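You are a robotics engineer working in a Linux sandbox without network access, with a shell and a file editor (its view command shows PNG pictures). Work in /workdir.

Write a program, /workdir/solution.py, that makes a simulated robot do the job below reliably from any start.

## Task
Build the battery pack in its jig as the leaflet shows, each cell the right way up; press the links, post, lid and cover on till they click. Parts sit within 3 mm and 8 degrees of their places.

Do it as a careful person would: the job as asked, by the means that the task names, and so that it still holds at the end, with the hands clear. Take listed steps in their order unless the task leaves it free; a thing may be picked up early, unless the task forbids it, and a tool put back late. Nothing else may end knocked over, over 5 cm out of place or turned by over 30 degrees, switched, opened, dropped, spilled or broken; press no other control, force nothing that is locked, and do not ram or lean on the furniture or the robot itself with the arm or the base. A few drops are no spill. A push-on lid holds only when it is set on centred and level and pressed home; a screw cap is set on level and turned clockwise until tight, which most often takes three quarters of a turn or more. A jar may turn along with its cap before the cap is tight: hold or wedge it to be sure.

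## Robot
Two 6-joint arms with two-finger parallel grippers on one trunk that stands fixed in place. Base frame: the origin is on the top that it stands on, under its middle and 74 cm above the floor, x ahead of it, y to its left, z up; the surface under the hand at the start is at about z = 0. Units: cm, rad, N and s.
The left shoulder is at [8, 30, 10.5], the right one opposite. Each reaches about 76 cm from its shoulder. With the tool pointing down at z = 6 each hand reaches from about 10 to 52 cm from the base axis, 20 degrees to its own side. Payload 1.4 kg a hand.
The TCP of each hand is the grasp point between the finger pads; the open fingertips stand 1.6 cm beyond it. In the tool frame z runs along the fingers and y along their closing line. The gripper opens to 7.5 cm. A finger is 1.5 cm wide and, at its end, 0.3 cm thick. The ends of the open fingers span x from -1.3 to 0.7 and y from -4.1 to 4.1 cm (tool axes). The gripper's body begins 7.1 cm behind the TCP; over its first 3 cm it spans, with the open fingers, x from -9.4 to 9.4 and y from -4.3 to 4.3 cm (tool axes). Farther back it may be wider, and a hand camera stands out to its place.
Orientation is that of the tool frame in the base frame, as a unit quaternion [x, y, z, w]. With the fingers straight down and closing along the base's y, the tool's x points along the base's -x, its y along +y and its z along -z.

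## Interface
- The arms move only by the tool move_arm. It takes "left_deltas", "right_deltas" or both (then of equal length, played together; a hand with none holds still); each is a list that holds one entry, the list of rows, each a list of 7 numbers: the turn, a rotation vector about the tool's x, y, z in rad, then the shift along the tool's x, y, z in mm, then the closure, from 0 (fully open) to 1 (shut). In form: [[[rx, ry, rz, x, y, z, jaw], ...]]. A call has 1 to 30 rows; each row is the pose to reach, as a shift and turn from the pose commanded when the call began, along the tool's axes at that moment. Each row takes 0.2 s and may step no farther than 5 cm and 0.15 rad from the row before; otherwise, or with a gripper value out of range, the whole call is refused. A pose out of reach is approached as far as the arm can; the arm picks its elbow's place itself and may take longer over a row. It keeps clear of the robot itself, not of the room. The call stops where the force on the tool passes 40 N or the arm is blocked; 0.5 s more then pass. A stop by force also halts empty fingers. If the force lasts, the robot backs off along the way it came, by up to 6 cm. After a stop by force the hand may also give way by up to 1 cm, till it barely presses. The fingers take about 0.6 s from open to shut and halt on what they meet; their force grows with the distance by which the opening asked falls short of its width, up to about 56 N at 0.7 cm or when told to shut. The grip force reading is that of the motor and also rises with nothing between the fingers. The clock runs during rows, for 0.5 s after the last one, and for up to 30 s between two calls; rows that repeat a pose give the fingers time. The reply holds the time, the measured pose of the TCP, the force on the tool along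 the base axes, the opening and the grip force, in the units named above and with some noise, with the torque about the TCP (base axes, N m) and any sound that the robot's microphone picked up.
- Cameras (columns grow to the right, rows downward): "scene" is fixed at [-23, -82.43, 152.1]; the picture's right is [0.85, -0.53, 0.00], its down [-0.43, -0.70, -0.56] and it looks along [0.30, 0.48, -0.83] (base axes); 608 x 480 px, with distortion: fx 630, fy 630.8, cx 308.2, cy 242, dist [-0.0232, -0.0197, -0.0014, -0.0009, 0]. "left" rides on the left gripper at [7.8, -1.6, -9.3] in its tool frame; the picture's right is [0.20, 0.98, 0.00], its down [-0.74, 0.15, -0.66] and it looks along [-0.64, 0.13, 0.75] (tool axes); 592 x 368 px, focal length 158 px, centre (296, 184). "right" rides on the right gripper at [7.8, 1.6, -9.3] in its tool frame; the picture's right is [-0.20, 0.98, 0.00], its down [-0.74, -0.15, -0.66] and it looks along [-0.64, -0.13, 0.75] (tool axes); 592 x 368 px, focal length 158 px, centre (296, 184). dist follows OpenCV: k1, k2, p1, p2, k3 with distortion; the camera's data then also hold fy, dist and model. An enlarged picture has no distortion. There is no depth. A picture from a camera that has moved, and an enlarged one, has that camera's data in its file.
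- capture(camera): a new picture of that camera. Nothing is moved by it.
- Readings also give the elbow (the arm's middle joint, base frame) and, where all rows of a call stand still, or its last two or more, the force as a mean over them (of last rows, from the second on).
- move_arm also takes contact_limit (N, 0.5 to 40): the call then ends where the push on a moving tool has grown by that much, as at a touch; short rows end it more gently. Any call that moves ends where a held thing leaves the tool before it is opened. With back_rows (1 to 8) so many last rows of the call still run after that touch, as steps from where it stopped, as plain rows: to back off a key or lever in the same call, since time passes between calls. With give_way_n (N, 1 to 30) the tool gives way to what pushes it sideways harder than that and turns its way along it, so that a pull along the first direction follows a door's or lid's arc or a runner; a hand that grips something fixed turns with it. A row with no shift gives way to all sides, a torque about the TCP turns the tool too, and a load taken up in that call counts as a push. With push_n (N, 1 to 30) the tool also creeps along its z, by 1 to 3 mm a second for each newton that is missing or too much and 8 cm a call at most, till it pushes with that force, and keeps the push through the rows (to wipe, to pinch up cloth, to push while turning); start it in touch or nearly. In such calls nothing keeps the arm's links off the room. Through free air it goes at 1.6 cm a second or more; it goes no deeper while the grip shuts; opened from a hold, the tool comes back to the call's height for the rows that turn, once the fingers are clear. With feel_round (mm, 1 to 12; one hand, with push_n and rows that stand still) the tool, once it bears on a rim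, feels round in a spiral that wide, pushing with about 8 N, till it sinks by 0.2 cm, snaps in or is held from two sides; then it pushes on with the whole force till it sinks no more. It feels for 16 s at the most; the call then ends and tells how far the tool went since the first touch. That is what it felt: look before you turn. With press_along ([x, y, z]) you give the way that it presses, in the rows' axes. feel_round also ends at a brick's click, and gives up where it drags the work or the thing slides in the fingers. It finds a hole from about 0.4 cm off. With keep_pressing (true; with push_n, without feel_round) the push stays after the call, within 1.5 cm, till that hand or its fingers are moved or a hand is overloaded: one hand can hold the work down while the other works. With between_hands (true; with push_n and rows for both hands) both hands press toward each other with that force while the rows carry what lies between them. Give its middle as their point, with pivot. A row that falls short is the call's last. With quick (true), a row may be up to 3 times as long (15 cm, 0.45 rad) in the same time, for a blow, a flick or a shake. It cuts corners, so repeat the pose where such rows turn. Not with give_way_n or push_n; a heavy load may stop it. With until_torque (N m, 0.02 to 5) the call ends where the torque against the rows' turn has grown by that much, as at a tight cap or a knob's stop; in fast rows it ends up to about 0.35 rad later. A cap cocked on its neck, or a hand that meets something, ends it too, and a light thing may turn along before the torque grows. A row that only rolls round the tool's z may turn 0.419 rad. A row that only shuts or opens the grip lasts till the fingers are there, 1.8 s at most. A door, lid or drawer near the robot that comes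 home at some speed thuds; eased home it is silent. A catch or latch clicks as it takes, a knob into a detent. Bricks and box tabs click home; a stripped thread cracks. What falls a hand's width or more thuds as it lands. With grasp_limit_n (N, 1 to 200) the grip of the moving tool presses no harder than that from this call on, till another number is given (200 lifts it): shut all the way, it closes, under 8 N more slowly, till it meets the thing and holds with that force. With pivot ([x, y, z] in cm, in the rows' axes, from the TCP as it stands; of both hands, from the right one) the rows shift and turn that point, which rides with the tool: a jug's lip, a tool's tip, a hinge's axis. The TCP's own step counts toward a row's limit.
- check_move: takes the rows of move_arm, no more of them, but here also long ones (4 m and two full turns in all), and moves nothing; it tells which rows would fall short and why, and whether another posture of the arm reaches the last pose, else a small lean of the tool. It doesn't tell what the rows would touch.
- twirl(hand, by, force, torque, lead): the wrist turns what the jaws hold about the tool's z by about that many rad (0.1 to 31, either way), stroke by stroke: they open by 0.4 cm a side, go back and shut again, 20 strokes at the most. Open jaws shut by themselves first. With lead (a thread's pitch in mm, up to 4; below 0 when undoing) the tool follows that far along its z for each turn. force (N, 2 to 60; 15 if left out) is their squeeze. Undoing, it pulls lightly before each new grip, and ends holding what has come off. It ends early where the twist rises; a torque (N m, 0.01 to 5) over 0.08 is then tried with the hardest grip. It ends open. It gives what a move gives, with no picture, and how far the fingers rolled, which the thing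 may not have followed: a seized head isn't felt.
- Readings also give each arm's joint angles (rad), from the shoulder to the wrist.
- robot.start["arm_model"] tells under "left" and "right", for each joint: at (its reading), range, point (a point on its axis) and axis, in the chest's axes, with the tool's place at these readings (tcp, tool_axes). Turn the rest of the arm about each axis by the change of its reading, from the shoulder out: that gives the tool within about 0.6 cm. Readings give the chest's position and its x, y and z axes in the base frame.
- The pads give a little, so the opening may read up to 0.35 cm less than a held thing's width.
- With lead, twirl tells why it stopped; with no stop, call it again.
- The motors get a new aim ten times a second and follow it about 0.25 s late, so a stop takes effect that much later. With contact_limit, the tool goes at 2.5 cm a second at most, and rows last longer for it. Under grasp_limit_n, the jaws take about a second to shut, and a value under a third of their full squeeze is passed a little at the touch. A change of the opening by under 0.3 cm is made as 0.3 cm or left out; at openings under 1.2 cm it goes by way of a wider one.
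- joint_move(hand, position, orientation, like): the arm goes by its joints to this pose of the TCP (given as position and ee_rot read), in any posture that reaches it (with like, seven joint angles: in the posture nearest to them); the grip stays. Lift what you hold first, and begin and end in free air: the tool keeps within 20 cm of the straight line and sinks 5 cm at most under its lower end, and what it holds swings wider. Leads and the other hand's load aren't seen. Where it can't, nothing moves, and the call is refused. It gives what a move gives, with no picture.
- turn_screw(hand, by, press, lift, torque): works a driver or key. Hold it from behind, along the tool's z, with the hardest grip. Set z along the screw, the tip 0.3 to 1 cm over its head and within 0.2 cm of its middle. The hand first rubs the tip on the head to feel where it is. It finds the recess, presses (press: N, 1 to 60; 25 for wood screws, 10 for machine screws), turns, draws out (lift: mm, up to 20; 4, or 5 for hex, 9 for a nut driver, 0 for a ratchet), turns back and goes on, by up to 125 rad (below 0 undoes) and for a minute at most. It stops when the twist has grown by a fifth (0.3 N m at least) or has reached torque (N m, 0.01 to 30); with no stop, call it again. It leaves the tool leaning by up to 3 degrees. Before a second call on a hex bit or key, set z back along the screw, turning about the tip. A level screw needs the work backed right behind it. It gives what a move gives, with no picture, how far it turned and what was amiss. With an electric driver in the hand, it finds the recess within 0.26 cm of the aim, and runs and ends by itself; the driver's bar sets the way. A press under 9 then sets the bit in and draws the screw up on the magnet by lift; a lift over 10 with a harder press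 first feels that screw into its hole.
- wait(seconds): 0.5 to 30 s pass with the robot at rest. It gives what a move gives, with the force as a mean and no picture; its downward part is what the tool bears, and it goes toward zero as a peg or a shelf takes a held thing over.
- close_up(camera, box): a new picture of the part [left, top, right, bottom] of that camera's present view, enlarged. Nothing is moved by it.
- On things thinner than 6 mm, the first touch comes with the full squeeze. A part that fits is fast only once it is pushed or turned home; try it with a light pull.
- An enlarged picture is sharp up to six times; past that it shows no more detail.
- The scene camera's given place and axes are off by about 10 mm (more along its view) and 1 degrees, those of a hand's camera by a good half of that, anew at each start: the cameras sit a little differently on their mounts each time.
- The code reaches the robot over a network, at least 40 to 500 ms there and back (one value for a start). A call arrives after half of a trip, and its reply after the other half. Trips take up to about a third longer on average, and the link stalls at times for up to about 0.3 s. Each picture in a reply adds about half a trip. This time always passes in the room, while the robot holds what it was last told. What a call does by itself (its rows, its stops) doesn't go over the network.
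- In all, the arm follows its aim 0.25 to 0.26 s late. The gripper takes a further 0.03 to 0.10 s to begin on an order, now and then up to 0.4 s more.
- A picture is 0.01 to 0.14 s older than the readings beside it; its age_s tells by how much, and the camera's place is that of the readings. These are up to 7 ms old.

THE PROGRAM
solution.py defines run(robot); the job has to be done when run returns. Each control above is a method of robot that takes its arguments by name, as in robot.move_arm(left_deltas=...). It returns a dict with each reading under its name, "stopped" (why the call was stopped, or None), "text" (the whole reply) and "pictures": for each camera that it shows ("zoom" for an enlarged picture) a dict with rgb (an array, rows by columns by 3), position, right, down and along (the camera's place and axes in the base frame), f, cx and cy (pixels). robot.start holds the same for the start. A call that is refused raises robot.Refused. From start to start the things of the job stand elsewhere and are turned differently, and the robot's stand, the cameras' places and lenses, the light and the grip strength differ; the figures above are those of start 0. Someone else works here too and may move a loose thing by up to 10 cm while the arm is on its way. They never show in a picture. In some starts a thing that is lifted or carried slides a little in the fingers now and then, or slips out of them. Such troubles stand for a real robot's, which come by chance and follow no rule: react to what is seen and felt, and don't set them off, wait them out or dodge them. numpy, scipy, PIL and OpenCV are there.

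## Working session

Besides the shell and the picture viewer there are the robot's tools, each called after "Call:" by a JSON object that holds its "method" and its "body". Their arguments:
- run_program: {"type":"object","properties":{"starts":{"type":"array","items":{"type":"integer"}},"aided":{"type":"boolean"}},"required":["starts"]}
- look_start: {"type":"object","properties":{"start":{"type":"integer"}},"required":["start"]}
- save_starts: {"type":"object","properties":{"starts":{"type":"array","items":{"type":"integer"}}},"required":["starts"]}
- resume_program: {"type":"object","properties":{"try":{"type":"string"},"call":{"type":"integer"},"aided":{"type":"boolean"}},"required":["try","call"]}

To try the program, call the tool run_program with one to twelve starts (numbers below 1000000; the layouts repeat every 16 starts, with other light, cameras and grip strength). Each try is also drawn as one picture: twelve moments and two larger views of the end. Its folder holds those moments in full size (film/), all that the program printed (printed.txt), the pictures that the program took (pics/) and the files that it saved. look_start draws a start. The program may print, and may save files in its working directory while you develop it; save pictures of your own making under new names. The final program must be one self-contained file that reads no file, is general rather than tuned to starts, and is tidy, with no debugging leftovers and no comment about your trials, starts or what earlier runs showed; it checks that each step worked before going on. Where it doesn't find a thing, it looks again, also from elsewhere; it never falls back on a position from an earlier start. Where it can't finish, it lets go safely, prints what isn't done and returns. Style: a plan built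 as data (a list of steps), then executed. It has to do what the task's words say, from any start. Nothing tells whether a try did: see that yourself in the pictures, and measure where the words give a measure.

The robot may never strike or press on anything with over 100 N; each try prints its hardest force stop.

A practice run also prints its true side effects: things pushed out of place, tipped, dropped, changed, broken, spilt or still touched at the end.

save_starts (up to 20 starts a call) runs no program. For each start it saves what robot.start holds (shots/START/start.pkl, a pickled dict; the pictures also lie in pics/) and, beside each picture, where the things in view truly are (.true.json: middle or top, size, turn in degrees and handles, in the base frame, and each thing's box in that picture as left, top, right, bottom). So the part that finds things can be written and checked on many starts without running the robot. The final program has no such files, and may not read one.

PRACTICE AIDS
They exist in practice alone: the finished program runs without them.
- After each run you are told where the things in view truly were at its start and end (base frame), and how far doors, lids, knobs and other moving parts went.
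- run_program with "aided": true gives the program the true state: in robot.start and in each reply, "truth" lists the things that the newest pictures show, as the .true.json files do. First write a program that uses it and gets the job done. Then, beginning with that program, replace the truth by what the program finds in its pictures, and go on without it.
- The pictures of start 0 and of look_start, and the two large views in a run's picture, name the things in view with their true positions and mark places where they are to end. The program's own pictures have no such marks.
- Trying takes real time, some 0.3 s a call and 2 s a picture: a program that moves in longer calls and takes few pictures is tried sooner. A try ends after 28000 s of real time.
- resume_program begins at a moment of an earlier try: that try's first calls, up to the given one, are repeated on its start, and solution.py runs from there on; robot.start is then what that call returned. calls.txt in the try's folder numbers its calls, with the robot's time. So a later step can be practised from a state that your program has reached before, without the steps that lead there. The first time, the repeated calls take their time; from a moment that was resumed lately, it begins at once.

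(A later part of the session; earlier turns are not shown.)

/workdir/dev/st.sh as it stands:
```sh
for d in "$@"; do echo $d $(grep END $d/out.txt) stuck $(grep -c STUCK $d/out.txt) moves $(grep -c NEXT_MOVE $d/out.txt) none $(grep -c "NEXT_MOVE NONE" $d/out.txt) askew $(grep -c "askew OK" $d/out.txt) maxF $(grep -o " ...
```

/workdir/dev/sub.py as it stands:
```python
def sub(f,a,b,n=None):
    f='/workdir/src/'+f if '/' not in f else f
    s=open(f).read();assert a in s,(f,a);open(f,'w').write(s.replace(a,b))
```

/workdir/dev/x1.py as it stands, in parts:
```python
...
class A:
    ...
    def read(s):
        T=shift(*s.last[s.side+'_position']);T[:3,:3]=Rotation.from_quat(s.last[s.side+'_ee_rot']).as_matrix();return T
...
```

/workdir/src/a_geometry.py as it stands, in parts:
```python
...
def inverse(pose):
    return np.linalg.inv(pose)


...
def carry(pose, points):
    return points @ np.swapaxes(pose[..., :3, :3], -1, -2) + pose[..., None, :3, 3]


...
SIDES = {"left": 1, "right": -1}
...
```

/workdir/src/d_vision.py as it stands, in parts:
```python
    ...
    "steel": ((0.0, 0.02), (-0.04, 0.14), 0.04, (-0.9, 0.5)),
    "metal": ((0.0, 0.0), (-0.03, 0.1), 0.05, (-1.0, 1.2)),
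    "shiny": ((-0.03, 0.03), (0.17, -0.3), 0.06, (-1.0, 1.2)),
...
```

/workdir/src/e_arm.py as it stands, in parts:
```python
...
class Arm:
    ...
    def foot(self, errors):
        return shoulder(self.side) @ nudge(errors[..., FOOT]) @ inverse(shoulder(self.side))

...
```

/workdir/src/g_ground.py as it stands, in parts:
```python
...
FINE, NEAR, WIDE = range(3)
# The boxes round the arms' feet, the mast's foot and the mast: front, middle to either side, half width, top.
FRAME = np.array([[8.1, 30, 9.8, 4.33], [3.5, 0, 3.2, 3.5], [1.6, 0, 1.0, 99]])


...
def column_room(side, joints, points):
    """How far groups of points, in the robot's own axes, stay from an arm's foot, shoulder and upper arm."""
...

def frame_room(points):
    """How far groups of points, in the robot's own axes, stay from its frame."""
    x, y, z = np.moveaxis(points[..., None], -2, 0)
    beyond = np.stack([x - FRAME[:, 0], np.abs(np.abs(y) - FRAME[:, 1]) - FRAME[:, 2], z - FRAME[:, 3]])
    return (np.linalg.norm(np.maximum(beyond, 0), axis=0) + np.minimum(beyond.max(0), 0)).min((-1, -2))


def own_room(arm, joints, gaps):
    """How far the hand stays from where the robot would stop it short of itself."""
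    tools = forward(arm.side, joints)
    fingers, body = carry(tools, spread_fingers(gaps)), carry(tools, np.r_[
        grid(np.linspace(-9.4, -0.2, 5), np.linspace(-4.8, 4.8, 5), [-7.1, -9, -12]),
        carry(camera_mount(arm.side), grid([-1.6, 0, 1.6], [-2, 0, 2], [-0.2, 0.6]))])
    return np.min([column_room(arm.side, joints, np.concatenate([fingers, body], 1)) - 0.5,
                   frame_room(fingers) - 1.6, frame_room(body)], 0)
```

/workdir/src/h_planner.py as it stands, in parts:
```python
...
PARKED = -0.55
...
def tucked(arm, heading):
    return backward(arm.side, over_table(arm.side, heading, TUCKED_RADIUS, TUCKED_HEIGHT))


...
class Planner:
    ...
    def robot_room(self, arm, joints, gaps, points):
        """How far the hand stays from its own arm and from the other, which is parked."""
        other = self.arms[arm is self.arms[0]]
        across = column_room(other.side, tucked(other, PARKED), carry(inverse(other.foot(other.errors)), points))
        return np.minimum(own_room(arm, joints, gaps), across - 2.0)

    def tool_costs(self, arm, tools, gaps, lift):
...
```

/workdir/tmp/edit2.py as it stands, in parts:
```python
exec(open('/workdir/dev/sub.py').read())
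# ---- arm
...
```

```bash
cd /workdir && cat dev/plan1.py dev/hooks.py && python3 dev/plan1.py runs/034_start81 runs/034_start83 runs/034_start84 runs/034_start87 2>&1 | cut -c1-220 | tail -50
```

```text
exec(open('/workdir/dev/common.py').read())
ims=[]
for d in sys.argv[1:]:
    w=load(d+'/state.pkl')
    if abs(w.one(SENSOR).pose[2,2])<.5: w.one(SENSOR).pose=w.one(STAND).pose@shift(z=.3)
    pl=w.planner();im=cv2.applyColorMap(np.uint8(np.sqrt(pl.relief.layers[0]/250.)*255),cv2.COLORMAP_TURBO)
    im[np.kron(pl.relief.bare.reshape(EXTENT),np.ones((10,10)))*(pl.relief.layers[2]==0)>0]=(90,90,90)
    ims.append(cv2.resize(im[::-1,::-1],None,fx=.38,fy=.38,interpolation=cv2.INTER_AREA))
    out=[];t0=time.time()
    for a in w.arms: a.aim=tucked(a,PARKED)
    for st in PLAN:
        txt=st.name.replace(' ','')[:9]+':'
        try:
          for k in range(8):
            held=[a.held for a in w.arms if a.held];things=held or [t for t in w.known() if t.kind is st.kind and t.loose]
            for w.daring in range(4):
                pl=w.planner();m=pl.next_move(things,Goal(w.one(st.onto).place()@st.seat,st.drops))
                if m: break
                txt+='?'
            if not m: raise Hopeless('none')
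            a=m.arm;tilt=math.degrees(math.acos(min(1,-m.tool[2,2])))
            for o in w.arms:
                if o is not a and np.abs(o.aim-tucked(o,PARKED)).max()>.1: pl.route(o,tucked(o,PARKED));o.aim=tucked(o,PARKED)
            if not held:
                n=len(pl.route(a,raised(a,a.joints_for(m.tool),m.tool[2,3]+7)));txt+='%s%.0f'%(a.side[0].upper(),tilt)+'*'*(n>3)
                a.held=m.thing;a.width=a.gap=m.grasp.width;m.thing.holder=a;m.thing.pose=inverse(m.grasp.pose);a.aim=a.joints=a.joints_for(shift(z=3)@m.tool)
            else:
                n=len(pl.route(a,a.joints_for(shift(z=(pl.hover(st.kind,m.target)-m.drop) if m.final else 3)@m.tool)));a.held=None;a.aim=a.joints=a.joints_for(shift(z=6)@m.tool)
                if m.final: m.thing.holder=w.one(st.onto);m.thing.pose=st.seat;txt+='>%.0f'%tilt+('d%.1f'%m.drop if m.drop else '')+'*'*(n>3);break
                m.thing.holder=None;m.thing.pose=m.target;txt+='>(%.0f,%.0f)%.0f '%(*m.target[:2,3],tilt)
        except (Trouble,Hopeless) as e:
            txt+=' !!!'+str(e)
            for a in w.arms: a.held=None
            t=things[0];t.holder=w.one(st.onto);t.pose=st.seat
        out.append(txt)
    print(d[-7:],'%.0fs'%(time.time()-t0),' | '.join(o.split(':')[1] if 'cell' in o or '-up' in o or 'link' in o else o for o in out))
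tools.montage(ims,'/workdir/tmp/a.png',2)


# ================================================================ development only
import pickle, time, os
np.set_printoptions(precision=2, suppress=True, linewidth=220)
_out = open('out.txt', 'w'); _count = itertools.count(); os.makedirs('dbg', exist_ok=True); DEV = {}; FULL = list(PLAN)
def dbg(*a): print(*a, file=_out, flush=True)
def brief(T): return '(%.2f %.2f %.2f y%.1f t%.1f)' % (*T[:3, 3], math.degrees(math.atan2(T[1, 0], T[0, 0]) if abs(T[2, 2]) > .5 else math.atan2(T[1, 2], T[0, 2])), math.degrees(math.acos(np.clip(T[2, 2], -1, 1))))
_measure = Sight.measure
def measure(self, arm, picture, thing, others=None, hint=None):
    s = _measure(self, arm, picture, thing, others, hint); n = next(_count)
    im = np.ascontiguousarray(picture.rgb[:, :, ::-1]); oth = self.others(arm, thing) if others is None else others
    exp = s.pose @ inverse(nudge(s.evidence[2]))
    for M, col, sp in ((exp, (0, 255, 255), 12), (s.pose, (255, 0, 255), 4)):
        for u, v in np.rint(picture.project(carry(M, picture.outline(thing.shape, M, oth, sp)[0]))).astype(int): im[v, u:u + 2] = col
    text = '%d %s %s e%.2f p%.2f' % (n, arm.side[0], thing.kind.name, s.edges, s.paint) + ' askew' * thing.askew
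    cv2.putText(im, text, (3, 14), 0, .5, (0, 255, 255), 1); cv2.imwrite('dbg/%04d.jpg' % n, im)
    dbg('  M', text, 'OK' if s.good else '--', brief(arm.eye() @ s.pose), 'step', s.evidence[2] * [57.3, 57.3, 57.3, 10, 10, 10])
    return s
Sight.measure = measure
def save(w, name):
    r = w.robot; w.robot = None
    for a in w.arms: a.robot = None
    w.planner()
    st = dict(arms=[{k: v for k, v in a.__dict__.items() if k not in ('held',)} for a in w.arms], spread=w.belief.spread, askew=[t.askew for t in w.things], heights=w.ground.heights,
              things=[(t.pose, None if t.holder is None else ('arm', w.arms.index(t.holder)) if t.holder in w.arms else ('thing', w.things.index(t.holder))) for t in w.things])
    pickle.dump(st, open(name, 'wb')); w.robot = r
    for a in w.arms: a.robot = r
_note = Arm.note
def note(self, reply):
    _note(self, reply); DEV['reply'] = reply
    if reply.get('truth'): DEV['truth'] = reply['truth']
Arm.note = note
_play = Arm.play
def play(self, rows, **o):
    try: return _play(self, rows, **o)
    finally:
        r = DEV['reply']; P = self.place(); snd = [l for l in r['text'].split('\n') if any(k in l for k in ('sound', 'click', 'thud', 'heard'))]
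        dbg('  P %s t%.1f n%d' % (self.side[0], r['t'], len(rows)), P[:3, 3], 'off', (P[:3, 3] - self.place(rows[-1] if DEV.get('want') is None else DEV['want'])[:3, 3]) * 10, 'c' if DEV.pop('want', None) is None else 'w', 'F', np.round(r[self.side + '_ft_force']), 'g%.2f' % self.gap, (r['stopped'] or '')[:150].replace('the force on the tool changed by as much as was asked; the commanded pose now lies on the row', 'TOUCH')[:110], *snd)
Arm.play = play
def traced(cls, name, show):
    f = getattr(cls, name)
    def g(self, *a, **k):
        t = time.process_time()
        try: r = f(self, *a, **k)
        except Trouble as e: dbg('TROUBLE in', name, e); raise
        s = show(self, a, r)
        if s is not None: dbg(name.upper(), s, 'cpu %.1f/%.0f' % (time.process_time() - t, time.process_time()))
        return r
    setattr(cls, name, g)
traced(Planner, 'next_move', lambda s, a, m: 'NONE' if m is None else '%s %s %s w%.1f tool %s tilt %.0f %s drop %.2f final %s' % (m.arm.side, m.thing.kind.name, brief(m.thing.place()), m.grasp.width, m.tool[:3, 3], math.degrees(math.acos(min(1, -m.tool[2, 2]))), '' if m.target is None else brief(m.target), m.drop, m.final))
traced(Builder, 'view', lambda s, a, r: 'missing ' + ' '.join(t.kind.name for t in s.things if t.pose is None))
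traced(Builder, 'inspect', lambda s, a, r: a[2].name)
traced(Builder, 'accomplish', lambda s, a, r: save(s, 'state_%02d.pkl' % [x.name for x in FULL].index(a[0].name)) or a[0].name + ' ' + '=' * 30)
traced(Builder, 'begin', lambda s, a, r: save(s, 'state.pkl') or '')
_lead = Arm.lead
def lead(self, rows, *a, **o):
    DEV['want'] = rows[-1] if len(rows) <= 30 else None
    return _lead(self, rows, *a, **o)
Arm.lead = lead

_truth = open('truth.txt', 'w')
class Spy:
    def __init__(self, r): self.r = r; self.start = r.start; self.Refused = r.Refused
    def __getattr__(self, k):
        f = getattr(self.r, k)
        def g(**a):
            try: rep = f(**a)
            except self.Refused as e: dbg('REFUSED', k, e); raise
            if k != 'move_arm' and rep.get('truth'):
                print(rep.get('t'), a.get('camera'), '|'.join('%s %s y%s t%s' % (t['name'], t.get('centre'), t.get('yaw'), t.get('tilt')) for t in rep['truth']), file=_truth, flush=True)
            if k == 'move_arm' and (rep['stopped'] and 'as much as' not in rep['stopped'] or 'short' in rep['text']): dbg('TEXT', rep['text'].replace('\n', ' / ')[:1500])
            return rep
        return g
_run = run
def run(robot):
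    t = time.time(); _run(Spy(robot)); dbg('END real %.0f cpu %.0f' % (time.time() - t, time.process_time()))
_next = Planner.next_move
def next_move(self, *a):
    m = _next(self, *a)
    if m is None: save(DEV['w'], 'state_hopeless%d.pkl' % DEV['w'].daring)
    return m
Planner.next_move = next_move
_init = Builder.__init__
def init(self, r): _init(self, r); DEV['w'] = self
Builder.__init__ = init
_recover = Builder.recover
def recover(self):
    DEV['nrec'] = DEV.get('nrec', 0) + 1; save(self, 'trouble_%02d.pkl' % DEV['nrec']); dbg('RECOVER', DEV['nrec']); return _recover(self)
Builder.recover = recover

NAMES = {'cell': 'green cell', 'base': 'pack base', 'link': 'cell link', 'sensor': 'heat sensor', 'post': 'post', 'lid': 'lid', 'cover': 'cover', 'jig': 'jig'}
def true_of(t):
    c = [np.array(x['centre']) for x in DEV.get('truth', []) if NAMES[t.kind.name] in x['name'] and 'centre' in x]
    return min(c, key=lambda p: length(p - t.middle())) if c else None
_guide = Builder.guide_in
def guide_in(self, arm, seat, *a):
    t, b = arm.held, self.one(BASE); T, B = true_of(t), true_of(b)
    if T is not None and B is not None and t is not b:
        e = (t.middle() - b.middle()) - (T - B); R = arm.place()[:3, :3]
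        dbg('RELERR', arm.side[0], t.kind.name, 'up' if t.place()[2, 2] > 0 else 'down', 'tool', np.round(10 * e @ R, 1), 'base', np.round(10 * e @ b.place()[:3, :3], 1), 'baseerr', np.round(10 * (b.middle() - B), 1))
    return _guide(self, arm, seat, *a)
Builder.guide_in = guide_in
_ease = Builder.ease_down
def ease_down(arm, seat, goal, enough):
    h = _ease(arm, seat, goal, enough); dbg('EASE %s %.2f %s' % (arm.held.kind.name, h, 'in' if arm.clicked or h <= max(goal, enough) else 'STUCK')); return h
Builder.ease_down = staticmethod(ease_down)
_snote = Spy.__getattr__
def _getattr(self, k):
    g = _snote(self, k)
    def f(**a):
        rep = g(**a)
        if rep.get('truth'): DEV['truth'] = rep['truth']
        return rep
    return f
Spy.__getattr__ = _getattr
start81 24s baseintot:L10>10 | heatsenso:R6>6 | L18>18 | L12>12 | L12>12d1.4 | L18>18d1.4 | R42>42d1.4 | L6>6d1.4 | L6>6d1.4 | L12>12d1.8 | L24>24d1.8 | L18>18d1.8 | L10>10 | R10>10 | R5>5 | R30>30 | terminalp:L30>(14,-6
start83 29s baseintot:L20>20 | heatsenso:R12>12 | L12>12 | L12>12 | L0>0 | L36>36d1.8 | R42>42d1.4 | L0>0d1.4 | L0>0d1.4 | L6>6d1.4 | L24>24d1.8 | L12>12d1.8 | L5>5 | R5>5 | R5>5 | R10>10 | terminalp:L0>(14,-4)0 R30>60 |
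start84 14s baseintot:L20>20 | heatsenso:R0>0 | L6>6 | L12>12 | L12>12d1.4 | L24>24d1.8 | R18>18 | L6>6d1.4 | L6>6d1.4 | R24>24d1.8 | L30>30d1.8 | L18>18d1.8 | R5>5 | R0>0 | R20>20 | R0>0 | terminalp:R30>60 | lid:R10>10 
start87 116s baseintot:L20>20 | heatsenso:R6>6 | L6>6 | L6>6 | L0>0 | L12>(16,2)12 R0>0 | L48>(18,-8)42 R30>60d1.4 | L0>0d1.4 | L6>6d1.8 | L12>12d1.4 | L24>24d1.8 | ???? !!!none | L5>5 | R5>5 | R5>5 | L30>30 | terminalp:
```

```bash
cd /workdir && cp -r src src_034 && ls runs | grep -E '^03[34]' | tr '\n' ' ' && python3 - <<'E'
exec(open('dev/sub.py').read())
sub('src/d_vision.py','"metal": ((0.0, 0.0), (-0.03, 0.1), 0.05, (-1.0, 1.2)),','"metal": ((-0.03, 0.05), (0.15, -0.04), 0.07, (-1.2, 1.2)),')
sub('src/g_ground.py','''# The boxes round the arms' feet, the mast's foot and the mast: front, middle to either side, half width, top.
FRAME = np.array([[8.1, 30, 9.8, 4.33], [3.5, 0, 3.2, 3.5], [1.6, 0, 1.0, 99]])
''','''# Boxes as (front, middle, half width, top): those that the robot keeps round the arms' feet, the mast's
# foot and the mast, and the whole plate under each arm.
FRAME = np.array([[8.1, 30, 9.8, 4.33], [8.1, -30, 9.8, 4.33], [3.5, 0, 3.2, 3.5], [1.6, 0, 1.0, 99]])
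PLATES = {side: np.array([[8.1, 30 * sign, 11.8, 5.5]]) for side, sign in SIDES.items()}
''')
sub('src/g_ground.py','''def frame_room(points):
    """How far groups of points, in the robot's own axes, stay from its frame."""
    x, y, z = np.moveaxis(points[..., None], -2, 0)
    beyond = np.stack([x - FRAME[:, 0], np.abs(np.abs(y) - FRAME[:, 1]) - FRAME[:, 2], z - FRAME[:, 3]])
''','''def box_room(boxes, points):
    """How far groups of points, in the robot's own axes, stay from boxes of its frame."""
    x, y, z = np.moveaxis(points[..., None], -2, 0)
    beyond = np.stack([x - boxes[:, 0], np.abs(y - boxes[:, 1]) - boxes[:, 2], z - boxes[:, 3]])
''')
sub('src/g_ground.py','frame_room(fingers) - 1.6, frame_room(body)], 0)','box_room(FRAME, fingers) - 1.6, box_room(FRAME, body) - 2.0], 0)')
sub('src/h_planner.py','''        across = column_room(other.side, tucked(other, PARKED), carry(inverse(other.foot(other.errors)), points))
        return np.minimum(own_room(arm, joints, gaps), across - 2.0)
''','''        points = carry(inverse(other.foot(other.errors)), points)
        return np.min([own_room(arm, joints, gaps), column_room(other.side, tucked(other, PARKED), points) - 2.0,
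                       box_room(PLATES[other.side], points) - 0.2], 0)
''')
E
grep -n "frame_room" src/* dev/*.py | head; dev/mk.sh dev/hooks.py; cat dev/common.py | head -20
```

```text
033_start64 033_start65 033_start66 033_start67 033_start68 033_start71 033_start72 033_start73 033_start74 033_start75 033_start77 033_start78 034_start80 034_start81 034_start83 034_start84 034_start85 034_start86 034_start87 034_start88 034_start89 034_start92 034_start93 034_start95 import 1.1s
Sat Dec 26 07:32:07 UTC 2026
import sys,pickle,glob,json,time,os
sys.path.insert(0,'/workdir')
import tools
for _f in sorted(glob.glob('/workdir/src/?_*.py')): exec(compile(open(_f).read(),_f,'exec'))
np.set_printoptions(precision=3,suppress=True,linewidth=200)
def overlay(p,items,k=1,others=()):
    im=cv2.resize(np.ascontiguousarray(p.rgb[:,:,::-1]),None,fx=k,fy=k,interpolation=cv2.INTER_CUBIC)
    for sh,M in items:
        P,_=p.outline(sh,M,others,3)
        for u,v in np.rint((p.project(carry(M,P))+0.5)*k-0.5).astype(int): im[v,u]=(255,0,255);im[v,u+1]=(255,255,255)
    return im
def fitdims(make,par,views,fixed=(),reaches=(5,4,3,3,2.5,2,2,2),sd=.3,quiet=False):
    """views: dicts p,key,arg,pre(optional pose between key pose and object),others ; poses: dict key->[M,M0,sd6]"""
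    views,poses=views;par=dict(par);keys=[k for k in par if k not in fixed];p0=np.array([par[k] for k in keys]);nk=len(keys);pk=list(poses)
    for rc in reaches:
        N=nk+6*len(pk);H=np.zeros((N,N));b=np.zeros(N);qs=[];cache={}
        H[:nk,:nk]+=np.eye(nk)/sd**2;b[:nk]+=(np.array([par[k] for k in keys])-p0)/sd**2
        for v in views:
            a=v.get('arg')
            if a not in cache:
```

```bash
cd /workdir && (python3 dev/plan1.py runs/034_start81 runs/033_start65 runs/034_start83 runs/033_start67 runs/034_start84 runs/033_start68 > tmp/p_a.txt 2>&1 &) ; python3 dev/plan1.py runs/034_start87 runs/033_start71 runs/033_start74 runs/033_start75 > tmp/p_b.txt 2>&1; sleep 5; cat tmp/p_a.txt tmp/p_b.txt | cut -c1-400
```

```text
start81 61s baseintot:L10>10 | heatsenso:R6>6 | L18>18 | L12>12 | L12>12d1.4 | L18>18d1.4 | R42>42d1.4 | L6>6d1.4 | L6>6d1.4 | L12>12d1.8 | L24>24d1.8 | L18>18d1.8 | L10>10 | R10>10 | R5>5 | R30>30 | terminalp:??L0>(17,-17)0 R30>60 | lid:R10>10 | contactco:R20>20
start65 28s baseintot:L10>10 | heatsenso:R6>6 | L12>12 | L12>12 | L12>12d1.4 | L12>12d1.4 | R42>42d1.4 | L12>12d1.8 | L6>6d1.4 | L18>18d1.4 | L12>12d1.4 | L18>18d1.8 | L10>10 | R10>10 | R5>5 | R25>25 | terminalp:L10>(22,15)10 R20>70 | lid:R10>10 | contactco:R20>20
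start83 26s baseintot:L20>20 | heatsenso:R12>12 | L12>12 | L12>12 | L0>0 | L36>36d1.8 | R42>42d1.4 | L0>0d1.4 | L0>0d1.4 | L6>6d1.4 | L24>24d1.8 | L12>12d1.8 | L5>5 | R5>5 | R5>5 | R10>10 | terminalp:L0>(14,-4)0 R30>60 | lid:R10>10 | contactco:L30*>30*
start67 29s baseintot:L20>20 | heatsenso:R12>12 | L6>6 | L12>12 | L0>0 | L36>36d1.8 | R42>42d1.8 | L6>6d1.4 | L6>6d1.4 | L6>6d1.4 | L6>6d1.4 | L12>12d1.8 | L5>5 | R5>5 | R5>5 | R10>10 | terminalp:L0>(14,-4)0 R30>60 | lid:R10>10 | contactco:L30*>30*
start84 37s baseintot:L20>20 | heatsenso:R0>0 | L6>6 | L12>12 | L12>12d1.4 | L24>24d1.8 | L18>(18,2)18 R12>12 | L6>6d1.4 | L6>6d1.4 | R24>24d1.8 | L30>30d1.8 | L18>18d1.8 | R5>5 | R0>0 | R20>20 | R0>0 | terminalp:R30>60 | lid:R10>10 | contactco:L10>10
start68 34s baseintot:L20>20 | heatsenso:R0>0 | L6>6 | L12>12 | R6>6 | R18>18 | L24>(14,10)24 R6>6 | L6>6d1.4 | L6>6d1.4 | L12>12d1.4 | R12>12d1.4 | L18>18d1.8 | R5>5 | R0>0 | R20>20 | R20>20 | terminalp:R30>60 | lid:R10>10 | contactco:L10>10
start87 128s baseintot:L20>20 | heatsenso:R6>6 | L6>6 | L6>6 | L0>0 | L12>(16,2)12 R0>0 | L48>(18,-8)42 R30>60d1.4 | L0>0d1.4 | L6>6d1.8 | L12>12d1.4 | L24>24d1.8 | ???? !!!none | L5>5 | R5>5 | R5>5 | L30*>30* | terminalp:R30>60 | lid:R10>10 | contactco:R20>20
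start71 60s baseintot:L10>10 | heatsenso:R6>6 | L6>6 | L6>6 | L6>6d1.4 | L6>(16,0)6 R0>0 | L30>30d1.8 | L6>6d1.4 | L6>6d1.4 | L12>12d1.4 | L12>12d1.4 | L12>12d1.4 | L5>5 | R5>5 | R5>5 | L30*>30* | terminalp:R30>60 | lid:R10>10 | contactco:R20>20
start74 14s baseintot:L0>0 | heatsenso:R12>12 | L0>0 | L6>6 | L0>0 | L6>6d1.4 | L12>12 | L6>6d1.4 | L6>6d1.4 | L6>6d1.4 | L6>6d1.4 | L12>12d1.4 | L5>5 | R10>10 | R10>10 | L25>25 | terminalp:R30>60 | lid:R20>20 | contactco:L10>10
start75 30s baseintot:L10>10 | heatsenso:R12>12 | L6>6 | L12>12 | L30>30d1.8 | L36>36d1.8 | L24>24d1.8 | L0>0d1.4 | L6>6d1.8 | L12>12d1.4 | L12>12d1.8 | L12>12d1.8 | R15>15 | R10>10 | R10>10 | R10>10 | terminalp:L10>(17,-5)10 R30>60 | lid:R20>20 | contactco:R20>20
```

Call:
{"method": "run_program", "body": {"starts": [97,98,100,103,106,107,110,113,119,96,99,102], "aided": true}}

```text
start 97: the program ran to its end; ended at 1206 s after 676 calls; force stops 0; side effects: none; picture: runs/035_start97/film.png
truly, at the start (base frame, cm): pack base middle [38.0, 5.0, 2.7], turned -95.0 degrees; green cell middle [26.4, 26.6, 2.5], turned -81.0 degrees; green cell middle [14.3, 26.4, 2.2], turned 175.0 degrees; green cell middle [27.1, 22.4, 2.5], turned -81.0 degrees; green cell middle [27.7, 18.3, 2.5], turned -81.0 degrees; green cell middle [30.5, 35.7, 2.5], turned -81.0 degrees; green cell middle [31.8, 27.4, 2.5], turned -81.0 degrees; green cell middle [31.2, 31.6, 2.5], turned -84.0 degrees; green cell middle [32.4, 23.3, 2.5], turned -81.0 degrees; green cell middle [33.1, 19.1, 2.5], turned -81.0 degrees; heat sensor middle [45.2, -10.9, 2.4], turned -81.0 degrees; cell link middle [16.5, -5.1, 0.5], turned 133.0 degrees; cell link middle [20.1, -18.3, 0.5], turned 36.0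 degrees; cell link middle [45.6, 0.7, 0.5], turned -116.0 degrees; terminal post middle [7.0, -15.8, 1.0], turned 11.0 degrees; pack lid middle [38.3, -15.0, 1.8], turned 86.0 degrees
truly, at the end (base frame, cm): pack base middle [28.0, 1.9, 3.1], turned -81.0 degrees; green cell middle [29.0, 4.4, 2.9], turned 156.0 degrees; green cell middle [28.6, 7.2, 2.9], turned -132.0 degrees; green cell middle [27.5, -4.0, 2.9], turned 156.0 degrees; green cell middle [26.4, 4.0, 2.9], turned 137.0 degrees; green cell middle [26.0, 6.7, 2.9], turned -137.0 degrees; green cell middle [30.2, -3.5, 2.9], turned 172.0 degrees; green cell middle [26.8, 1.4, 2.9], turned -176.0 degrees; green cell middle [29.4, 1.8, 2.9], turned 105.0 degrees; green cell middle [29.8, -0.9, 2.9], turned -177.0 degrees; green cell middle [27.2, -1.3, 2.9], turned 166.0 degrees; heat sensor middle [28.3, 0.2, 3.7], turned -42.0 degrees; cell link middle [26.6, 2.7, 5.5], turned 99.0 degrees; cell link middle [30.0, -2.2, 5.5], turned 98.0 degrees; cell link middle [29.1, 3.1, 5.5], turned 98.0 degrees; cell link middle [27.4, -2.6, 5.5], turned -82.0 degrees
terminal post: the base does not show clearly

start 98: the program ran to its end; ended at 1336 s after 840 calls; force stops 0; side effects: none; picture: runs/035_start98/film.png
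truly, at the start (base frame, cm): pack base middle [40.1, -3.2, 2.7], turned -109.0 degrees; green cell middle [16.1, 23.6, 2.2], turned -152.0 degrees; green cell middle [26.4, 16.6, 2.5], turned -81.0 degrees; green cell middle [25.8, 20.7, 2.5], turned -81.0 degrees; green cell middle [27.1, 12.4, 2.5], turned -81.0 degrees; green cell middle [27.7, 8.3, 2.5], turned -81.0 degrees; green cell middle [30.5, 25.7, 2.5], turned -81.0 degrees; green cell middle [40.2, 21.9, 2.2], turned -95.0 degrees; green cell middle [31.1, 21.6, 2.5], turned -81.0 degrees; green cell middle [37.9, 16.3, 2.2], turned 62.0 degrees; green cell middle [33.1, 9.1, 2.5], turned -81.0 degrees; heat sensor middle [45.2, -20.9, 2.4], turned -81.0 degrees; cell link middle [39.5, -29.9, 0.5], turned -97.0 degrees; cell link middle [47.7, -40.1, 0.5], turned 142.0 degrees; cell link middle [29.1, -33.0, 0.5], turned 7.0 degrees; terminal post middle [21.8, -23.4, 1.0], turned -90.0 degrees
truly, at the end (base frame, cm): pack base middle [28.0, -8.1, 3.1], turned -81.0 degrees; terminal post middle [27.3, -3.2, 7.3], turned -81.0 degrees; pack lid middle [28.1, -8.5, 4.6], turned -81.0 degrees; contact cover middle [27.3, -3.2, 8.8], turned -81.0 degrees; hammer case middle [21.0, 42.6, 4.1], turned -81.0 degrees; motor sleeve middle [16.6, 51.5, 4.1], turned -81.0 degrees
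base into the jig: the jig does not show clearly

start 100: the program ran to its end; ended at 1211 s after 659 calls; force stops 0; side effects: none; picture: runs/035_start100/film.png
truly, at the start (base frame, cm): pack base middle [42.7, -3.8, 2.7], turned -99.0 degrees; green cell middle [11.1, 12.7, 2.2], turned 26.0 degrees; green cell middle [26.4, 16.6, 2.5], turned -81.0 degrees; green cell middle [10.1, 19.3, 2.2], turned 153.0 degrees; green cell middle [27.1, 12.4, 2.5], turned -81.0 degrees; green cell middle [27.7, 8.3, 2.5], turned -81.0 degrees; green cell middle [30.5, 25.7, 2.5], turned -81.0 degrees; green cell middle [31.8, 17.4, 2.5], turned -81.0 degrees; green cell middle [31.1, 21.6, 2.5], turned -81.0 degrees; green cell middle [32.4, 13.3, 2.5], turned -81.0 degrees; green cell middle [33.1, 9.1, 2.5], turned -81.0 degrees; heat sensor middle [45.2, -20.9, 2.4], turned -81.0 degrees; cell link middle [10.0, -11.7, 0.5], turned 116.0 degrees; cell link middle [32.8, -42.9, 0.5], turned -78.0 degrees; cell link middle [38.3, -28.4, 0.5], turned 70.0 degrees; cell link middle [16.2, -22.1, 0.5], turned -153.0 degrees
truly, at the end (base frame, cm): pack base middle [28.1, -8.0, 3.1], turned -81.0 degrees; terminal post middle [27.3, -3.1, 7.3], turned -82.0 degrees; pack lid middle [28.1, -8.4, 4.6], turned -81.0 degrees; contact cover middle [27.3, -3.1, 8.8], turned 99.0 degrees; hammer case middle [21.0, 42.6, 4.1], turned -81.0 degrees; motor sleeve middle [16.6, 51.5, 4.1], turned -81.0 degrees; hammer pin middle [34.8, 45.0, 1.7], turned -81.0 degrees; hammer pin middle [34.2, 48.7, 1.7], turned -81.0 degrees
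link 1: the fingers missed the link

start 103: the program ran to its end; ended at 1123 s after 658 calls; force stops 0; side effects: none; picture: runs/035_start103/film.png
truly, at the start (base frame, cm): pack base middle [41.9, 8.7, 2.7], turned -55.0 degrees; green cell middle [26.4, 26.6, 2.5], turned -81.0 degrees; green cell middle [6.7, 17.6, 2.2], turned 137.0 degrees; green cell middle [26.0, 10.9, 2.6], turned 150.0 degrees; green cell middle [30.5, 35.7, 2.5], turned -81.0 degrees; green cell middle [31.8, 27.4, 2.5], turned -81.0 degrees; green cell middle [31.1, 31.6, 2.5], turned -81.0 degrees; green cell middle [40.8, 22.1, 2.2], turned 37.0 degrees; green cell middle [33.1, 19.1, 2.5], turned -81.0 degrees; heat sensor middle [45.2, -10.9, 2.4], turned -81.0 degrees; cell link middle [33.3, -24.6, 0.5], turned 18.0 degrees; cell link middle [12.3, -13.8, 0.5], turned 178.0 degrees; cell link middle [29.8, -13.0, 0.5], turned -68.0 degrees; cell link middle [10.7, -1.7, 0.5], turned -101.0 degrees; terminal post middle [21.3, -32.2, 1.0], turned 121.0 degrees; pack lid middle [50.6, -29.4, 1.8], turned 145.0 degrees
truly, at the end (base frame, cm): pack base middle [28.1, 2.0, 3.1], turned -81.0 degrees; green cell middle [27.7, -3.9, 2.9], turned -153.0 degrees; green cell middle [26.8, 1.4, 2.9], turned 68.0 degrees; cell link middle [27.5, -2.6, 5.5], turned 98.0 degrees; terminal post middle [27.3, 6.9, 7.3], turned -80.0 degrees; pack lid middle [28.1, 1.6, 4.6], turned -81.0 degrees; contact cover middle [27.3, 6.9, 8.8], turned -81.0 degrees; hammer case middle [21.0, 52.6, 4.1], turned -81.0 degrees; hammer pin middle [34.8, 55.0, 1.7], turned -81.0 degrees; hammer pin middle [34.2, 58.7, 1.7], turned -81.0 degrees; motor sleeve middle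 [16.6, 61.5, 4.1], turned -81.0 degrees; drive anvil middle [33.3, 64.1, 4.3], turned 9.0 degrees; cam spring middle [24.2, 67.7, 0.9], turned -81.0 degrees; vane rotor middle [32.4, 70.1, 4.4], turned -81.0 degrees; hammer cage middle [15.1, 70.9, 2.2], turned -81.0 degrees

start 106: the program ran to its end; ended at 1012 s after 630 calls; force stops 0; side effects: none; picture: runs/035_start106/film.png
truly, at the start (base frame, cm): pack base middle [41.9, 9.4, 2.7], turned -91.0 degrees; green cell middle [25.1, 34.9, 2.5], turned -81.0 degrees; green cell middle [26.4, 26.6, 2.5], turned -81.0 degrees; green cell middle [25.8, 30.7, 2.5], turned -81.0 degrees; green cell middle [27.1, 22.4, 2.5], turned -81.0 degrees; green cell middle [27.7, 18.3, 2.5], turned -81.0 degrees; green cell middle [30.5, 35.7, 2.5], turned -81.0 degrees; green cell middle [42.6, 29.7, 2.2], turned 28.0 degrees; green cell middle [31.1, 31.6, 2.5], turned -81.0 degrees; green cell middle [38.7, 23.5, 2.2], turned -111.0 degrees; green cell middle [33.1, 19.1, 2.5], turned -81.0 degrees; heat sensor middle [45.2, -10.9, 2.4], turned -81.0 degrees; cell link middle [34.1, -13.5, 0.5], turned 123.0 degrees; cell link middle [12.5, -4.1, 0.5], turned 0.0 degrees; cell link middle [21.0, -28.1, 0.5], turned -179.0 degrees; terminal post middle [28.0, -35.3, 1.0], turned 90.0 degrees
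truly, at the end (base frame, cm): pack base middle [28.0, 1.9, 3.1], turned -81.0 degrees; terminal post middle [27.2, 6.9, 7.3], turned -80.0 degrees; pack lid middle [28.1, 1.6, 4.6], turned -81.0 degrees; contact cover middle [27.2, 6.9, 8.8], turned 99.0 degrees; hammer case middle [21.0, 52.6, 4.1], turned -81.0 degrees; vane rotor middle [32.4, 70.1, 4.4], turned -81.0 degrees; hammer cage middle [15.1, 70.9, 2.2], turned -81.0 degrees; new rotor middle [37.0, -77.0, 6.3], turned -81.0 degrees

start 107: the program ran to its end; ended at 1039 s after 638 calls; force stops 0; side effects: none; picture: runs/035_start107/film.png
truly, at the start (base frame, cm): pack base middle [41.2, 8.2, 2.7], turned -74.0 degrees; green cell middle [17.0, 31.4, 2.2], turned -108.0 degrees; green cell middle [26.4, 26.6, 2.5], turned -81.0 degrees; green cell middle [14.7, 19.7, 2.2], turned 176.0 degrees; green cell middle [27.1, 22.4, 2.5], turned -81.0 degrees; green cell middle [20.8, 1.0, 2.2], turned 15.0 degrees; green cell middle [30.5, 35.7, 2.5], turned -81.0 degrees; green cell middle [44.0, 19.8, 2.2], turned 59.0 degrees; green cell middle [31.1, 31.6, 2.5], turned -81.0 degrees; green cell middle [43.5, 25.2, 2.2], turned 127.0 degrees; green cell middle [33.1, 19.1, 2.5], turned -81.0 degrees; heat sensor middle [45.2, -10.9, 2.4], turned -81.0 degrees; cell link middle [41.1, -17.9, 0.5], turned -24.0 degrees; cell link middle [37.9, -22.9, 0.5], turned 8.0 degrees; cell link middle [22.0, -33.3, 0.5], turned -177.0 degrees; terminal post middle [10.5, -14.3, 1.0], turned 61.0 degrees
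truly, at the end (base frame, cm): pack base middle [28.0, 2.0, 3.1], turned -81.0 degrees; green cell middle [30.2, -3.6, 2.9], turned 145.0 degrees; terminal post middle [27.2, 6.9, 7.3], turned -81.0 degrees; pack lid middle [28.1, 1.6, 4.6], turned -81.0 degrees; contact cover middle [27.2, 6.9, 8.8], turned 99.0 degrees; hammer case middle [21.0, 52.6, 4.1], turned -81.0 degrees; motor sleeve middle [16.6, 61.5, 4.1], turned -81.0 degrees; cam spring middle [24.2, 67.7, 0.9], turned -81.0 degrees; vane rotor middle [32.4, 70.1, 4.4], turned -81.0 degrees; new rotor middle [37.0, -77.0, 6.3], turned -81.0 degrees
plus-up cell 1: the fingers missed the cell

start 110: the program ran to its end; ended at 1084 s after 616 calls; force stops 0; side effects: none; picture: runs/035_start110/film.png
truly, at the start (base frame, cm): pack base middle [41.3, 5.1, 2.7], turned -95.0 degrees; green cell middle [15.1, 21.6, 2.2], turned -57.0 degrees; green cell middle [26.4, 21.6, 2.5], turned -81.0 degrees; green cell middle [25.8, 25.7, 2.5], turned -81.0 degrees; green cell middle [27.1, 17.4, 2.5], turned -81.0 degrees; green cell middle [27.7, 13.3, 2.5], turned -81.0 degrees; green cell middle [30.5, 30.7, 2.5], turned -81.0 degrees; green cell middle [31.8, 22.4, 2.5], turned -81.0 degrees; green cell middle [31.1, 26.6, 2.5], turned -81.0 degrees; green cell middle [40.9, 24.2, 2.2], turned -9.0 degrees; green cell middle [33.1, 14.1, 2.5], turned -81.0 degrees; heat sensor middle [45.2, -15.9, 2.4], turned -81.0 degrees; cell link middle [20.2, -42.9, 0.5], turned 164.0 degrees; cell link middle [38.0, -8.5, 0.5], turned 135.0 degrees; cell link middle [26.7, -23.5, 0.5], turned 86.0 degrees; cell link middle [39.1, -16.2, 0.5], turned 17.0 degrees
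truly, at the end (base frame, cm): pack base middle [28.0, -3.1, 3.1], turned -81.0 degrees; green cell middle [30.2, -8.6, 2.9], turned 136.0 degrees; terminal post middle [27.3, 1.9, 7.3], turned -80.0 degrees; pack lid middle [28.1, -3.4, 4.6], turned -81.0 degrees; contact cover middle [27.3, 1.9, 8.8], turned -81.0 degrees; hammer case middle [21.0, 47.6, 4.1], turned -81.0 degrees; motor sleeve middle [16.6, 56.5, 4.1], turned -81.0 degrees; cam spring middle [24.2, 62.7, 0.9], turned -81.0 degrees; new rotor middle [37.0, -82.0, 6.3], turned -81.0 degrees

start 113: the program ran to its end; ended at 1340 s after 706 calls; force stops 0; side effects: none; picture: runs/035_start113/film.png
truly, at the start (base frame, cm): pack base middle [38.0, 5.0, 2.7], turned -95.0 degrees; green cell middle [26.4, 26.6, 2.5], turned -81.0 degrees; green cell middle [14.3, 26.4, 2.2], turned 175.0 degrees; green cell middle [27.1, 22.4, 2.5], turned -81.0 degrees; green cell middle [27.7, 18.3, 2.5], turned -81.0 degrees; green cell middle [30.5, 35.7, 2.5], turned -81.0 degrees; green cell middle [31.8, 27.4, 2.5], turned -81.0 degrees; green cell middle [31.2, 31.6, 2.5], turned -84.0 degrees; green cell middle [32.4, 23.3, 2.5], turned -81.0 degrees; green cell middle [33.1, 19.1, 2.5], turned -81.0 degrees; heat sensor middle [45.2, -10.9, 2.4], turned -81.0 degrees; cell link middle [16.5, -5.1, 0.5], turned 133.0 degrees; cell link middle [20.1, -18.3, 0.5], turned 36.0 degrees; cell link middle [23.8, -25.2, 0.5], turned 114.0 degrees; cell link middle [45.6, 0.7, 0.5], turned -116.0 degrees; terminal post middle [7.0, -15.8, 1.0], turned 11.0 degrees
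truly, at the end (base frame, cm): pack base middle [28.0, 2.0, 3.1], turned -81.0 degrees; green cell middle [26.8, 1.4, 2.9], turned 33.0 degrees; green cell middle [26.4, 4.1, 2.9], turned 155.0 degrees; green cell middle [27.6, -4.0, 2.9], turned 153.0 degrees; green cell middle [29.3, 1.8, 2.9], turned 115.0 degrees; green cell middle [26.0, 6.8, 2.9], turned -74.0 degrees; green cell middle [28.6, 7.2, 2.9], turned -125.0 degrees; green cell middle [29.8, -0.9, 2.9], turned -53.0 degrees; green cell middle [27.2, -1.3, 2.9], turned 173.0 degrees; green cell middle [28.9, 4.4, 2.9], turned 97.0 degrees; green cell middle [30.2, -3.6, 2.9], turned 163.0 degrees; heat sensor middle [28.3, 0.3, 3.7], turned -45.0 degrees; cell link middle [29.2, 3.1, 5.5], turned 99.0 degrees; cell link middle [30.0, -2.2, 5.5], turned 98.0 degrees; cell link middle [26.6, 2.7, 5.5], turned 99.0 degrees; cell link middle [27.4, -2.6, 5.5], turned -82.0 degrees
terminal post: the base does not show clearly
terminal post: the base does not show clearly

start 119: the program ran to its end; ended at 1244 s after 684 calls; force stops 0; side effects: none; picture: runs/035_start119/film.png
truly, at the start (base frame, cm): pack base middle [41.9, 8.7, 2.7], turned -55.0 degrees; green cell middle [13.4, 30.1, 2.2], turned 162.0 degrees; green cell middle [26.4, 26.6, 2.5], turned -81.0 degrees; green cell middle [6.7, 17.6, 2.2], turned 137.0 degrees; green cell middle [27.1, 22.4, 2.5], turned -81.0 degrees; green cell middle [26.0, 10.9, 2.6], turned 150.0 degrees; green cell middle [30.5, 35.7, 2.5], turned -81.0 degrees; green cell middle [31.8, 27.4, 2.5], turned -81.0 degrees; green cell middle [31.1, 31.6, 2.5], turned -81.0 degrees; green cell middle [40.8, 22.1, 2.2], turned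 37.0 degrees; green cell middle [33.1, 19.1, 2.5], turned -81.0 degrees; heat sensor middle [45.2, -10.9, 2.4], turned -81.0 degrees; cell link middle [33.3, -24.6, 0.5], turned 18.0 degrees; cell link middle [12.3, -13.8, 0.5], turned 178.0 degrees; cell link middle [29.8, -13.0, 0.5], turned -68.0 degrees; cell link middle [10.7, -1.7, 0.5], turned -101.0 degrees
truly, at the end (base frame, cm): pack base middle [28.0, 2.0, 3.1], turned -81.0 degrees; cell link middle [27.4, -2.6, 5.5], turned -81.0 degrees; terminal post middle [27.3, 6.9, 7.3], turned -80.0 degrees; pack lid middle [28.1, 1.6, 4.6], turned -81.0 degrees; contact cover middle [27.3, 6.9, 8.8], turned -81.0 degrees; hammer case middle [21.0, 52.6, 4.1], turned -81.0 degrees; motor sleeve middle [16.6, 61.5, 4.1], turned -81.0 degrees; cam spring middle [24.2, 67.7, 0.9], turned -81.0 degrees; vane rotor middle [32.4, 70.1, 4.4], turned -81.0 degrees; new rotor middle [37.0, -77.0, 6.3], turned -81.0 degrees

start 96: the program ran to its end; ended at 1126 s after 643 calls; force stops 0; side effects: none; picture: runs/035_start96/film.png
truly, at the start (base frame, cm): pack base middle [14.8, 12.1, 2.7], turned 91.0 degrees; green cell middle [14.8, 28.5, 2.2], turned -84.0 degrees; green cell middle [26.4, 26.6, 2.5], turned -81.0 degrees; green cell middle [19.0, 31.4, 2.2], turned 161.0 degrees; green cell middle [27.1, 22.4, 2.5], turned -81.0 degrees; green cell middle [38.9, 6.1, 2.2], turned 60.0 degrees; green cell middle [30.5, 35.7, 2.5], turned -81.0 degrees; green cell middle [31.8, 27.4, 2.5], turned -81.0 degrees; green cell middle [31.1, 31.6, 2.5], turned -81.0 degrees; green cell middle [32.4, 23.3, 2.5], turned -81.0 degrees; green cell middle [33.1, 19.1, 2.5], turned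 -81.0 degrees; heat sensor middle [45.2, -10.9, 2.4], turned -81.0 degrees; cell link middle [24.5, -25.7, 0.5], turned 130.0 degrees; cell link middle [13.3, -9.1, 0.5], turned -148.0 degrees; cell link middle [15.1, -1.8, 0.5], turned 29.0 degrees; cell link middle [47.0, -29.9, 0.5], turned -103.0 degrees
truly, at the end (base frame, cm): pack base middle [28.0, 2.0, 3.1], turned -81.0 degrees; terminal post middle [27.2, 6.9, 7.3], turned -80.0 degrees; pack lid middle [28.1, 1.6, 4.6], turned -81.0 degrees; contact cover middle [27.2, 6.9, 8.8], turned -81.0 degrees; hammer case middle [21.0, 52.6, 4.1], turned -81.0 degrees; hammer pin middle [34.8, 55.0, 1.7], turned -81.0 degrees; hammer pin middle [34.2, 58.7, 1.7], turned -81.0 degrees; motor sleeve middle [16.6, 61.5, 4.1], turned -81.0 degrees; drive anvil middle [33.3, 64.1, 4.3], turned 9.0 degrees; cam spring middle [24.2, 67.7, 0.9], turned -81.0 degrees; vane rotor middle [32.4, 70.1, 4.4], turned -81.0 degrees; new rotor middle [37.0, -77.0, 6.3], turned -81.0 degrees

start 99: the program ran to its end; ended at 1217 s after 699 calls; force stops 0; side effects: none; picture: runs/035_start99/film.png
truly, at the start (base frame, cm): pack base middle [38.9, 12.5, 2.7], turned -7.0 degrees; green cell middle [30.3, 41.6, 2.2], turned 3.0 degrees; green cell middle [26.4, 26.6, 2.5], turned -81.0 degrees; green cell middle [14.1, 24.3, 2.2], turned 128.0 degrees; green cell middle [27.1, 22.4, 2.5], turned -81.0 degrees; green cell middle [27.7, 18.3, 2.5], turned -81.0 degrees; green cell middle [30.5, 35.7, 2.5], turned -81.0 degrees; green cell middle [31.8, 27.4, 2.5], turned -81.0 degrees; green cell middle [31.1, 31.6, 2.5], turned -81.0 degrees; green cell middle [43.4, 24.0, 2.2], turned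 -164.0 degrees; green cell middle [33.1, 19.1, 2.5], turned -81.0 degrees; heat sensor middle [45.2, -10.9, 2.4], turned -81.0 degrees; cell link middle [33.1, -18.4, 0.5], turned -21.0 degrees; cell link middle [54.2, -26.6, 0.5], turned 98.0 degrees; terminal post middle [17.1, -0.8, 1.0], turned 54.0 degrees; pack lid middle [41.6, -26.2, 1.8], turned -98.0 degrees
truly, at the end (base frame, cm): pack base middle [28.0, 1.9, 3.1], turned -81.0 degrees; terminal post middle [27.3, 6.8, 7.3], turned -80.0 degrees; pack lid middle [28.1, 1.5, 4.6], turned -81.0 degrees; contact cover middle [27.3, 6.8, 8.8], turned -81.0 degrees; hammer case middle [21.0, 52.6, 4.1], turned -81.0 degrees; motor sleeve middle [16.6, 61.5, 4.1], turned -81.0 degrees; cam spring middle [24.2, 67.7, 0.9], turned -81.0 degrees
link 1: the fingers missed the link
link 4: the fingers missed the link

start 102: the program ran to its end; ended at 887 s after 631 calls; force stops 0; side effects: none; picture: runs/035_start102/film.png
truly, at the start (base frame, cm): pack base middle [37.8, 4.7, 2.7], turned -74.0 degrees; green cell middle [14.5, 42.6, 2.2], turned 145.0 degrees; green cell middle [26.4, 26.6, 2.5], turned -81.0 degrees; green cell middle [22.3, 17.9, 2.2], turned -56.0 degrees; green cell middle [27.1, 22.4, 2.5], turned -81.0 degrees; green cell middle [27.7, 18.3, 2.5], turned -81.0 degrees; green cell middle [30.5, 35.7, 2.5], turned -81.0 degrees; green cell middle [31.8, 27.4, 2.5], turned -81.0 degrees; green cell middle [31.1, 31.6, 2.5], turned -81.0 degrees; green cell middle [32.4, 23.3, 2.5], turned -81.0 degrees; green cell middle [33.1, 19.1, 2.5], turned -81.0 degrees; heat sensor middle [45.2, -10.9, 2.4], turned -81.0 degrees; cell link middle [9.8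, -15.3, 0.5], turned -139.0 degrees; cell link middle [32.7, -40.2, 0.5], turned -126.0 degrees; cell link middle [18.6, -1.7, 0.5], turned 132.0 degrees; terminal post middle [35.4, -24.5, 1.0], turned -31.0 degrees
truly, at the end (base frame, cm): pack base middle [28.1, 2.0, 3.1], turned -81.0 degrees; green cell middle [29.4, 1.8, 2.9], turned -115.0 degrees; green cell middle [29.9, -0.9, 2.9], turned -160.0 degrees; green cell middle [25.9, 6.7, 2.9], turned -125.0 degrees; green cell middle [28.5, 7.2, 2.9], turned -100.0 degrees; green cell middle [29.0, 4.4, 2.9], turned -178.0 degrees; green cell middle [26.4, 4.0, 2.9], turned 173.0 degrees; green cell middle [26.8, 1.4, 2.9], turned -170.0 degrees; green cell middle [27.3, -1.3, 2.9], turned -96.0 degrees; heat sensor middle [28.3, 0.3, 3.7], turned -44.0 degrees; cell link middle [30.0, -2.2, 5.5], turned -81.0 degrees; cell link middle [26.6, 2.7, 5.5], turned -81.0 degrees; cell link middle [27.5, -2.6, 5.5], turned 98.0 degrees; cell link middle [29.2, 3.1, 5.5], turned 99.0 degrees; terminal post middle [27.3, 6.9, 7.3], turned -81.0 degrees; pack lid middle [28.1, 1.6, 4.6], turned -81.0 degrees
```

```bash
cd /workdir && python3 dev/chk.py runs/035_* 2>&1 | cut -c1-260; bash dev/st.sh runs/035_* 2>&1 | cut -c1-200; for s in 97 98 100 107 113 99; do echo "== $s"; cat runs/035_start$s/printed.txt; done
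```

```text
035_start100 base [28.1 -8.   3.1] -81.0 0 worst 0.15 ALL OK
035_start102 base [28.1  2.   3.1] -81.0 0 worst 0.14 ALL OK
035_start103 base [28.1  2.   3.1] -81.0 0 worst 0.14 ALL OK
035_start106 base [28.   1.9  3.1] -81.0 0 worst 0.09 ALL OK
035_start107 base [28.   2.   3.1] -81.0 0 worst 0.16 ALL OK
035_start110 base [28.  -3.1  3.1] -81.0 0 worst 0.11 ALL OK
035_start113 base [28.   2.   3.1] -81.0 0 worst 0.11 ALL OK
035_start119 base [28.   2.   3.1] -81.0 0 worst 0.12 ALL OK
/035_start96 base [28.   2.   3.1] -81.0 0 worst 0.13 ALL OK
/035_start97 base [28.   1.9  3.1] -81.0 0 worst 0.17 ALL OK
/035_start98 base [28.  -8.1  3.1] -81.0 0 worst 0.11 ALL OK
/035_start99 base [28.   1.9  3.1] -81.0 0 worst 0.11 ALL OK
runs/035_start100 END real 1679 cpu 149 stuck 1 moves 42 none 0 askew 4 maxF 20 views0 8
runs/035_start102 END real 1429 cpu 138 stuck 1 moves 40 none 0 askew 0 maxF 20 views0 8
runs/035_start103 END real 1701 cpu 171 stuck 3 moves 40 none 0 askew 0 maxF 20 views0 8
runs/035_start106 END real 1595 cpu 154 stuck 1 moves 38 none 0 askew 10 maxF 21 views0 8
runs/035_start107 END real 1567 cpu 148 stuck 0 moves 42 none 0 askew 0 maxF 20 views0 8
runs/035_start110 END real 1641 cpu 145 stuck 1 moves 38 none 0 askew 15 maxF 21 views0 8
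runs/035_start113 END real 2006 cpu 225 stuck 3 moves 49 none 2 askew 0 maxF 20 views0 9
runs/035_start119 END real 1804 cpu 192 stuck 2 moves 44 none 0 askew 0 maxF 19 views0 8
runs/035_start96 END real 1682 cpu 159 stuck 3 moves 42 none 0 askew 2 maxF 20 views0 8
runs/035_start97 END real 1899 cpu 231 stuck 3 moves 45 none 2 askew 2 maxF 21 views0 8
runs/035_start98 END real 2136 cpu 217 stuck 11 moves 43 none 0 askew 4 maxF 21 views0 23
runs/035_start99 END real 1773 cpu 177 stuck 3 moves 44 none 0 askew 4 maxF 26 views0 8
== 97
terminal post: the base does not show clearly
== 98
base into the jig: the jig does not show clearly
== 100
link 1: the fingers missed the link
== 107
plus-up cell 1: the fingers missed the cell
== 113
terminal post: the base does not show clearly
terminal post: the base does not show clearly
== 99
link 1: the fingers missed the link
link 4: the fingers missed the link
```

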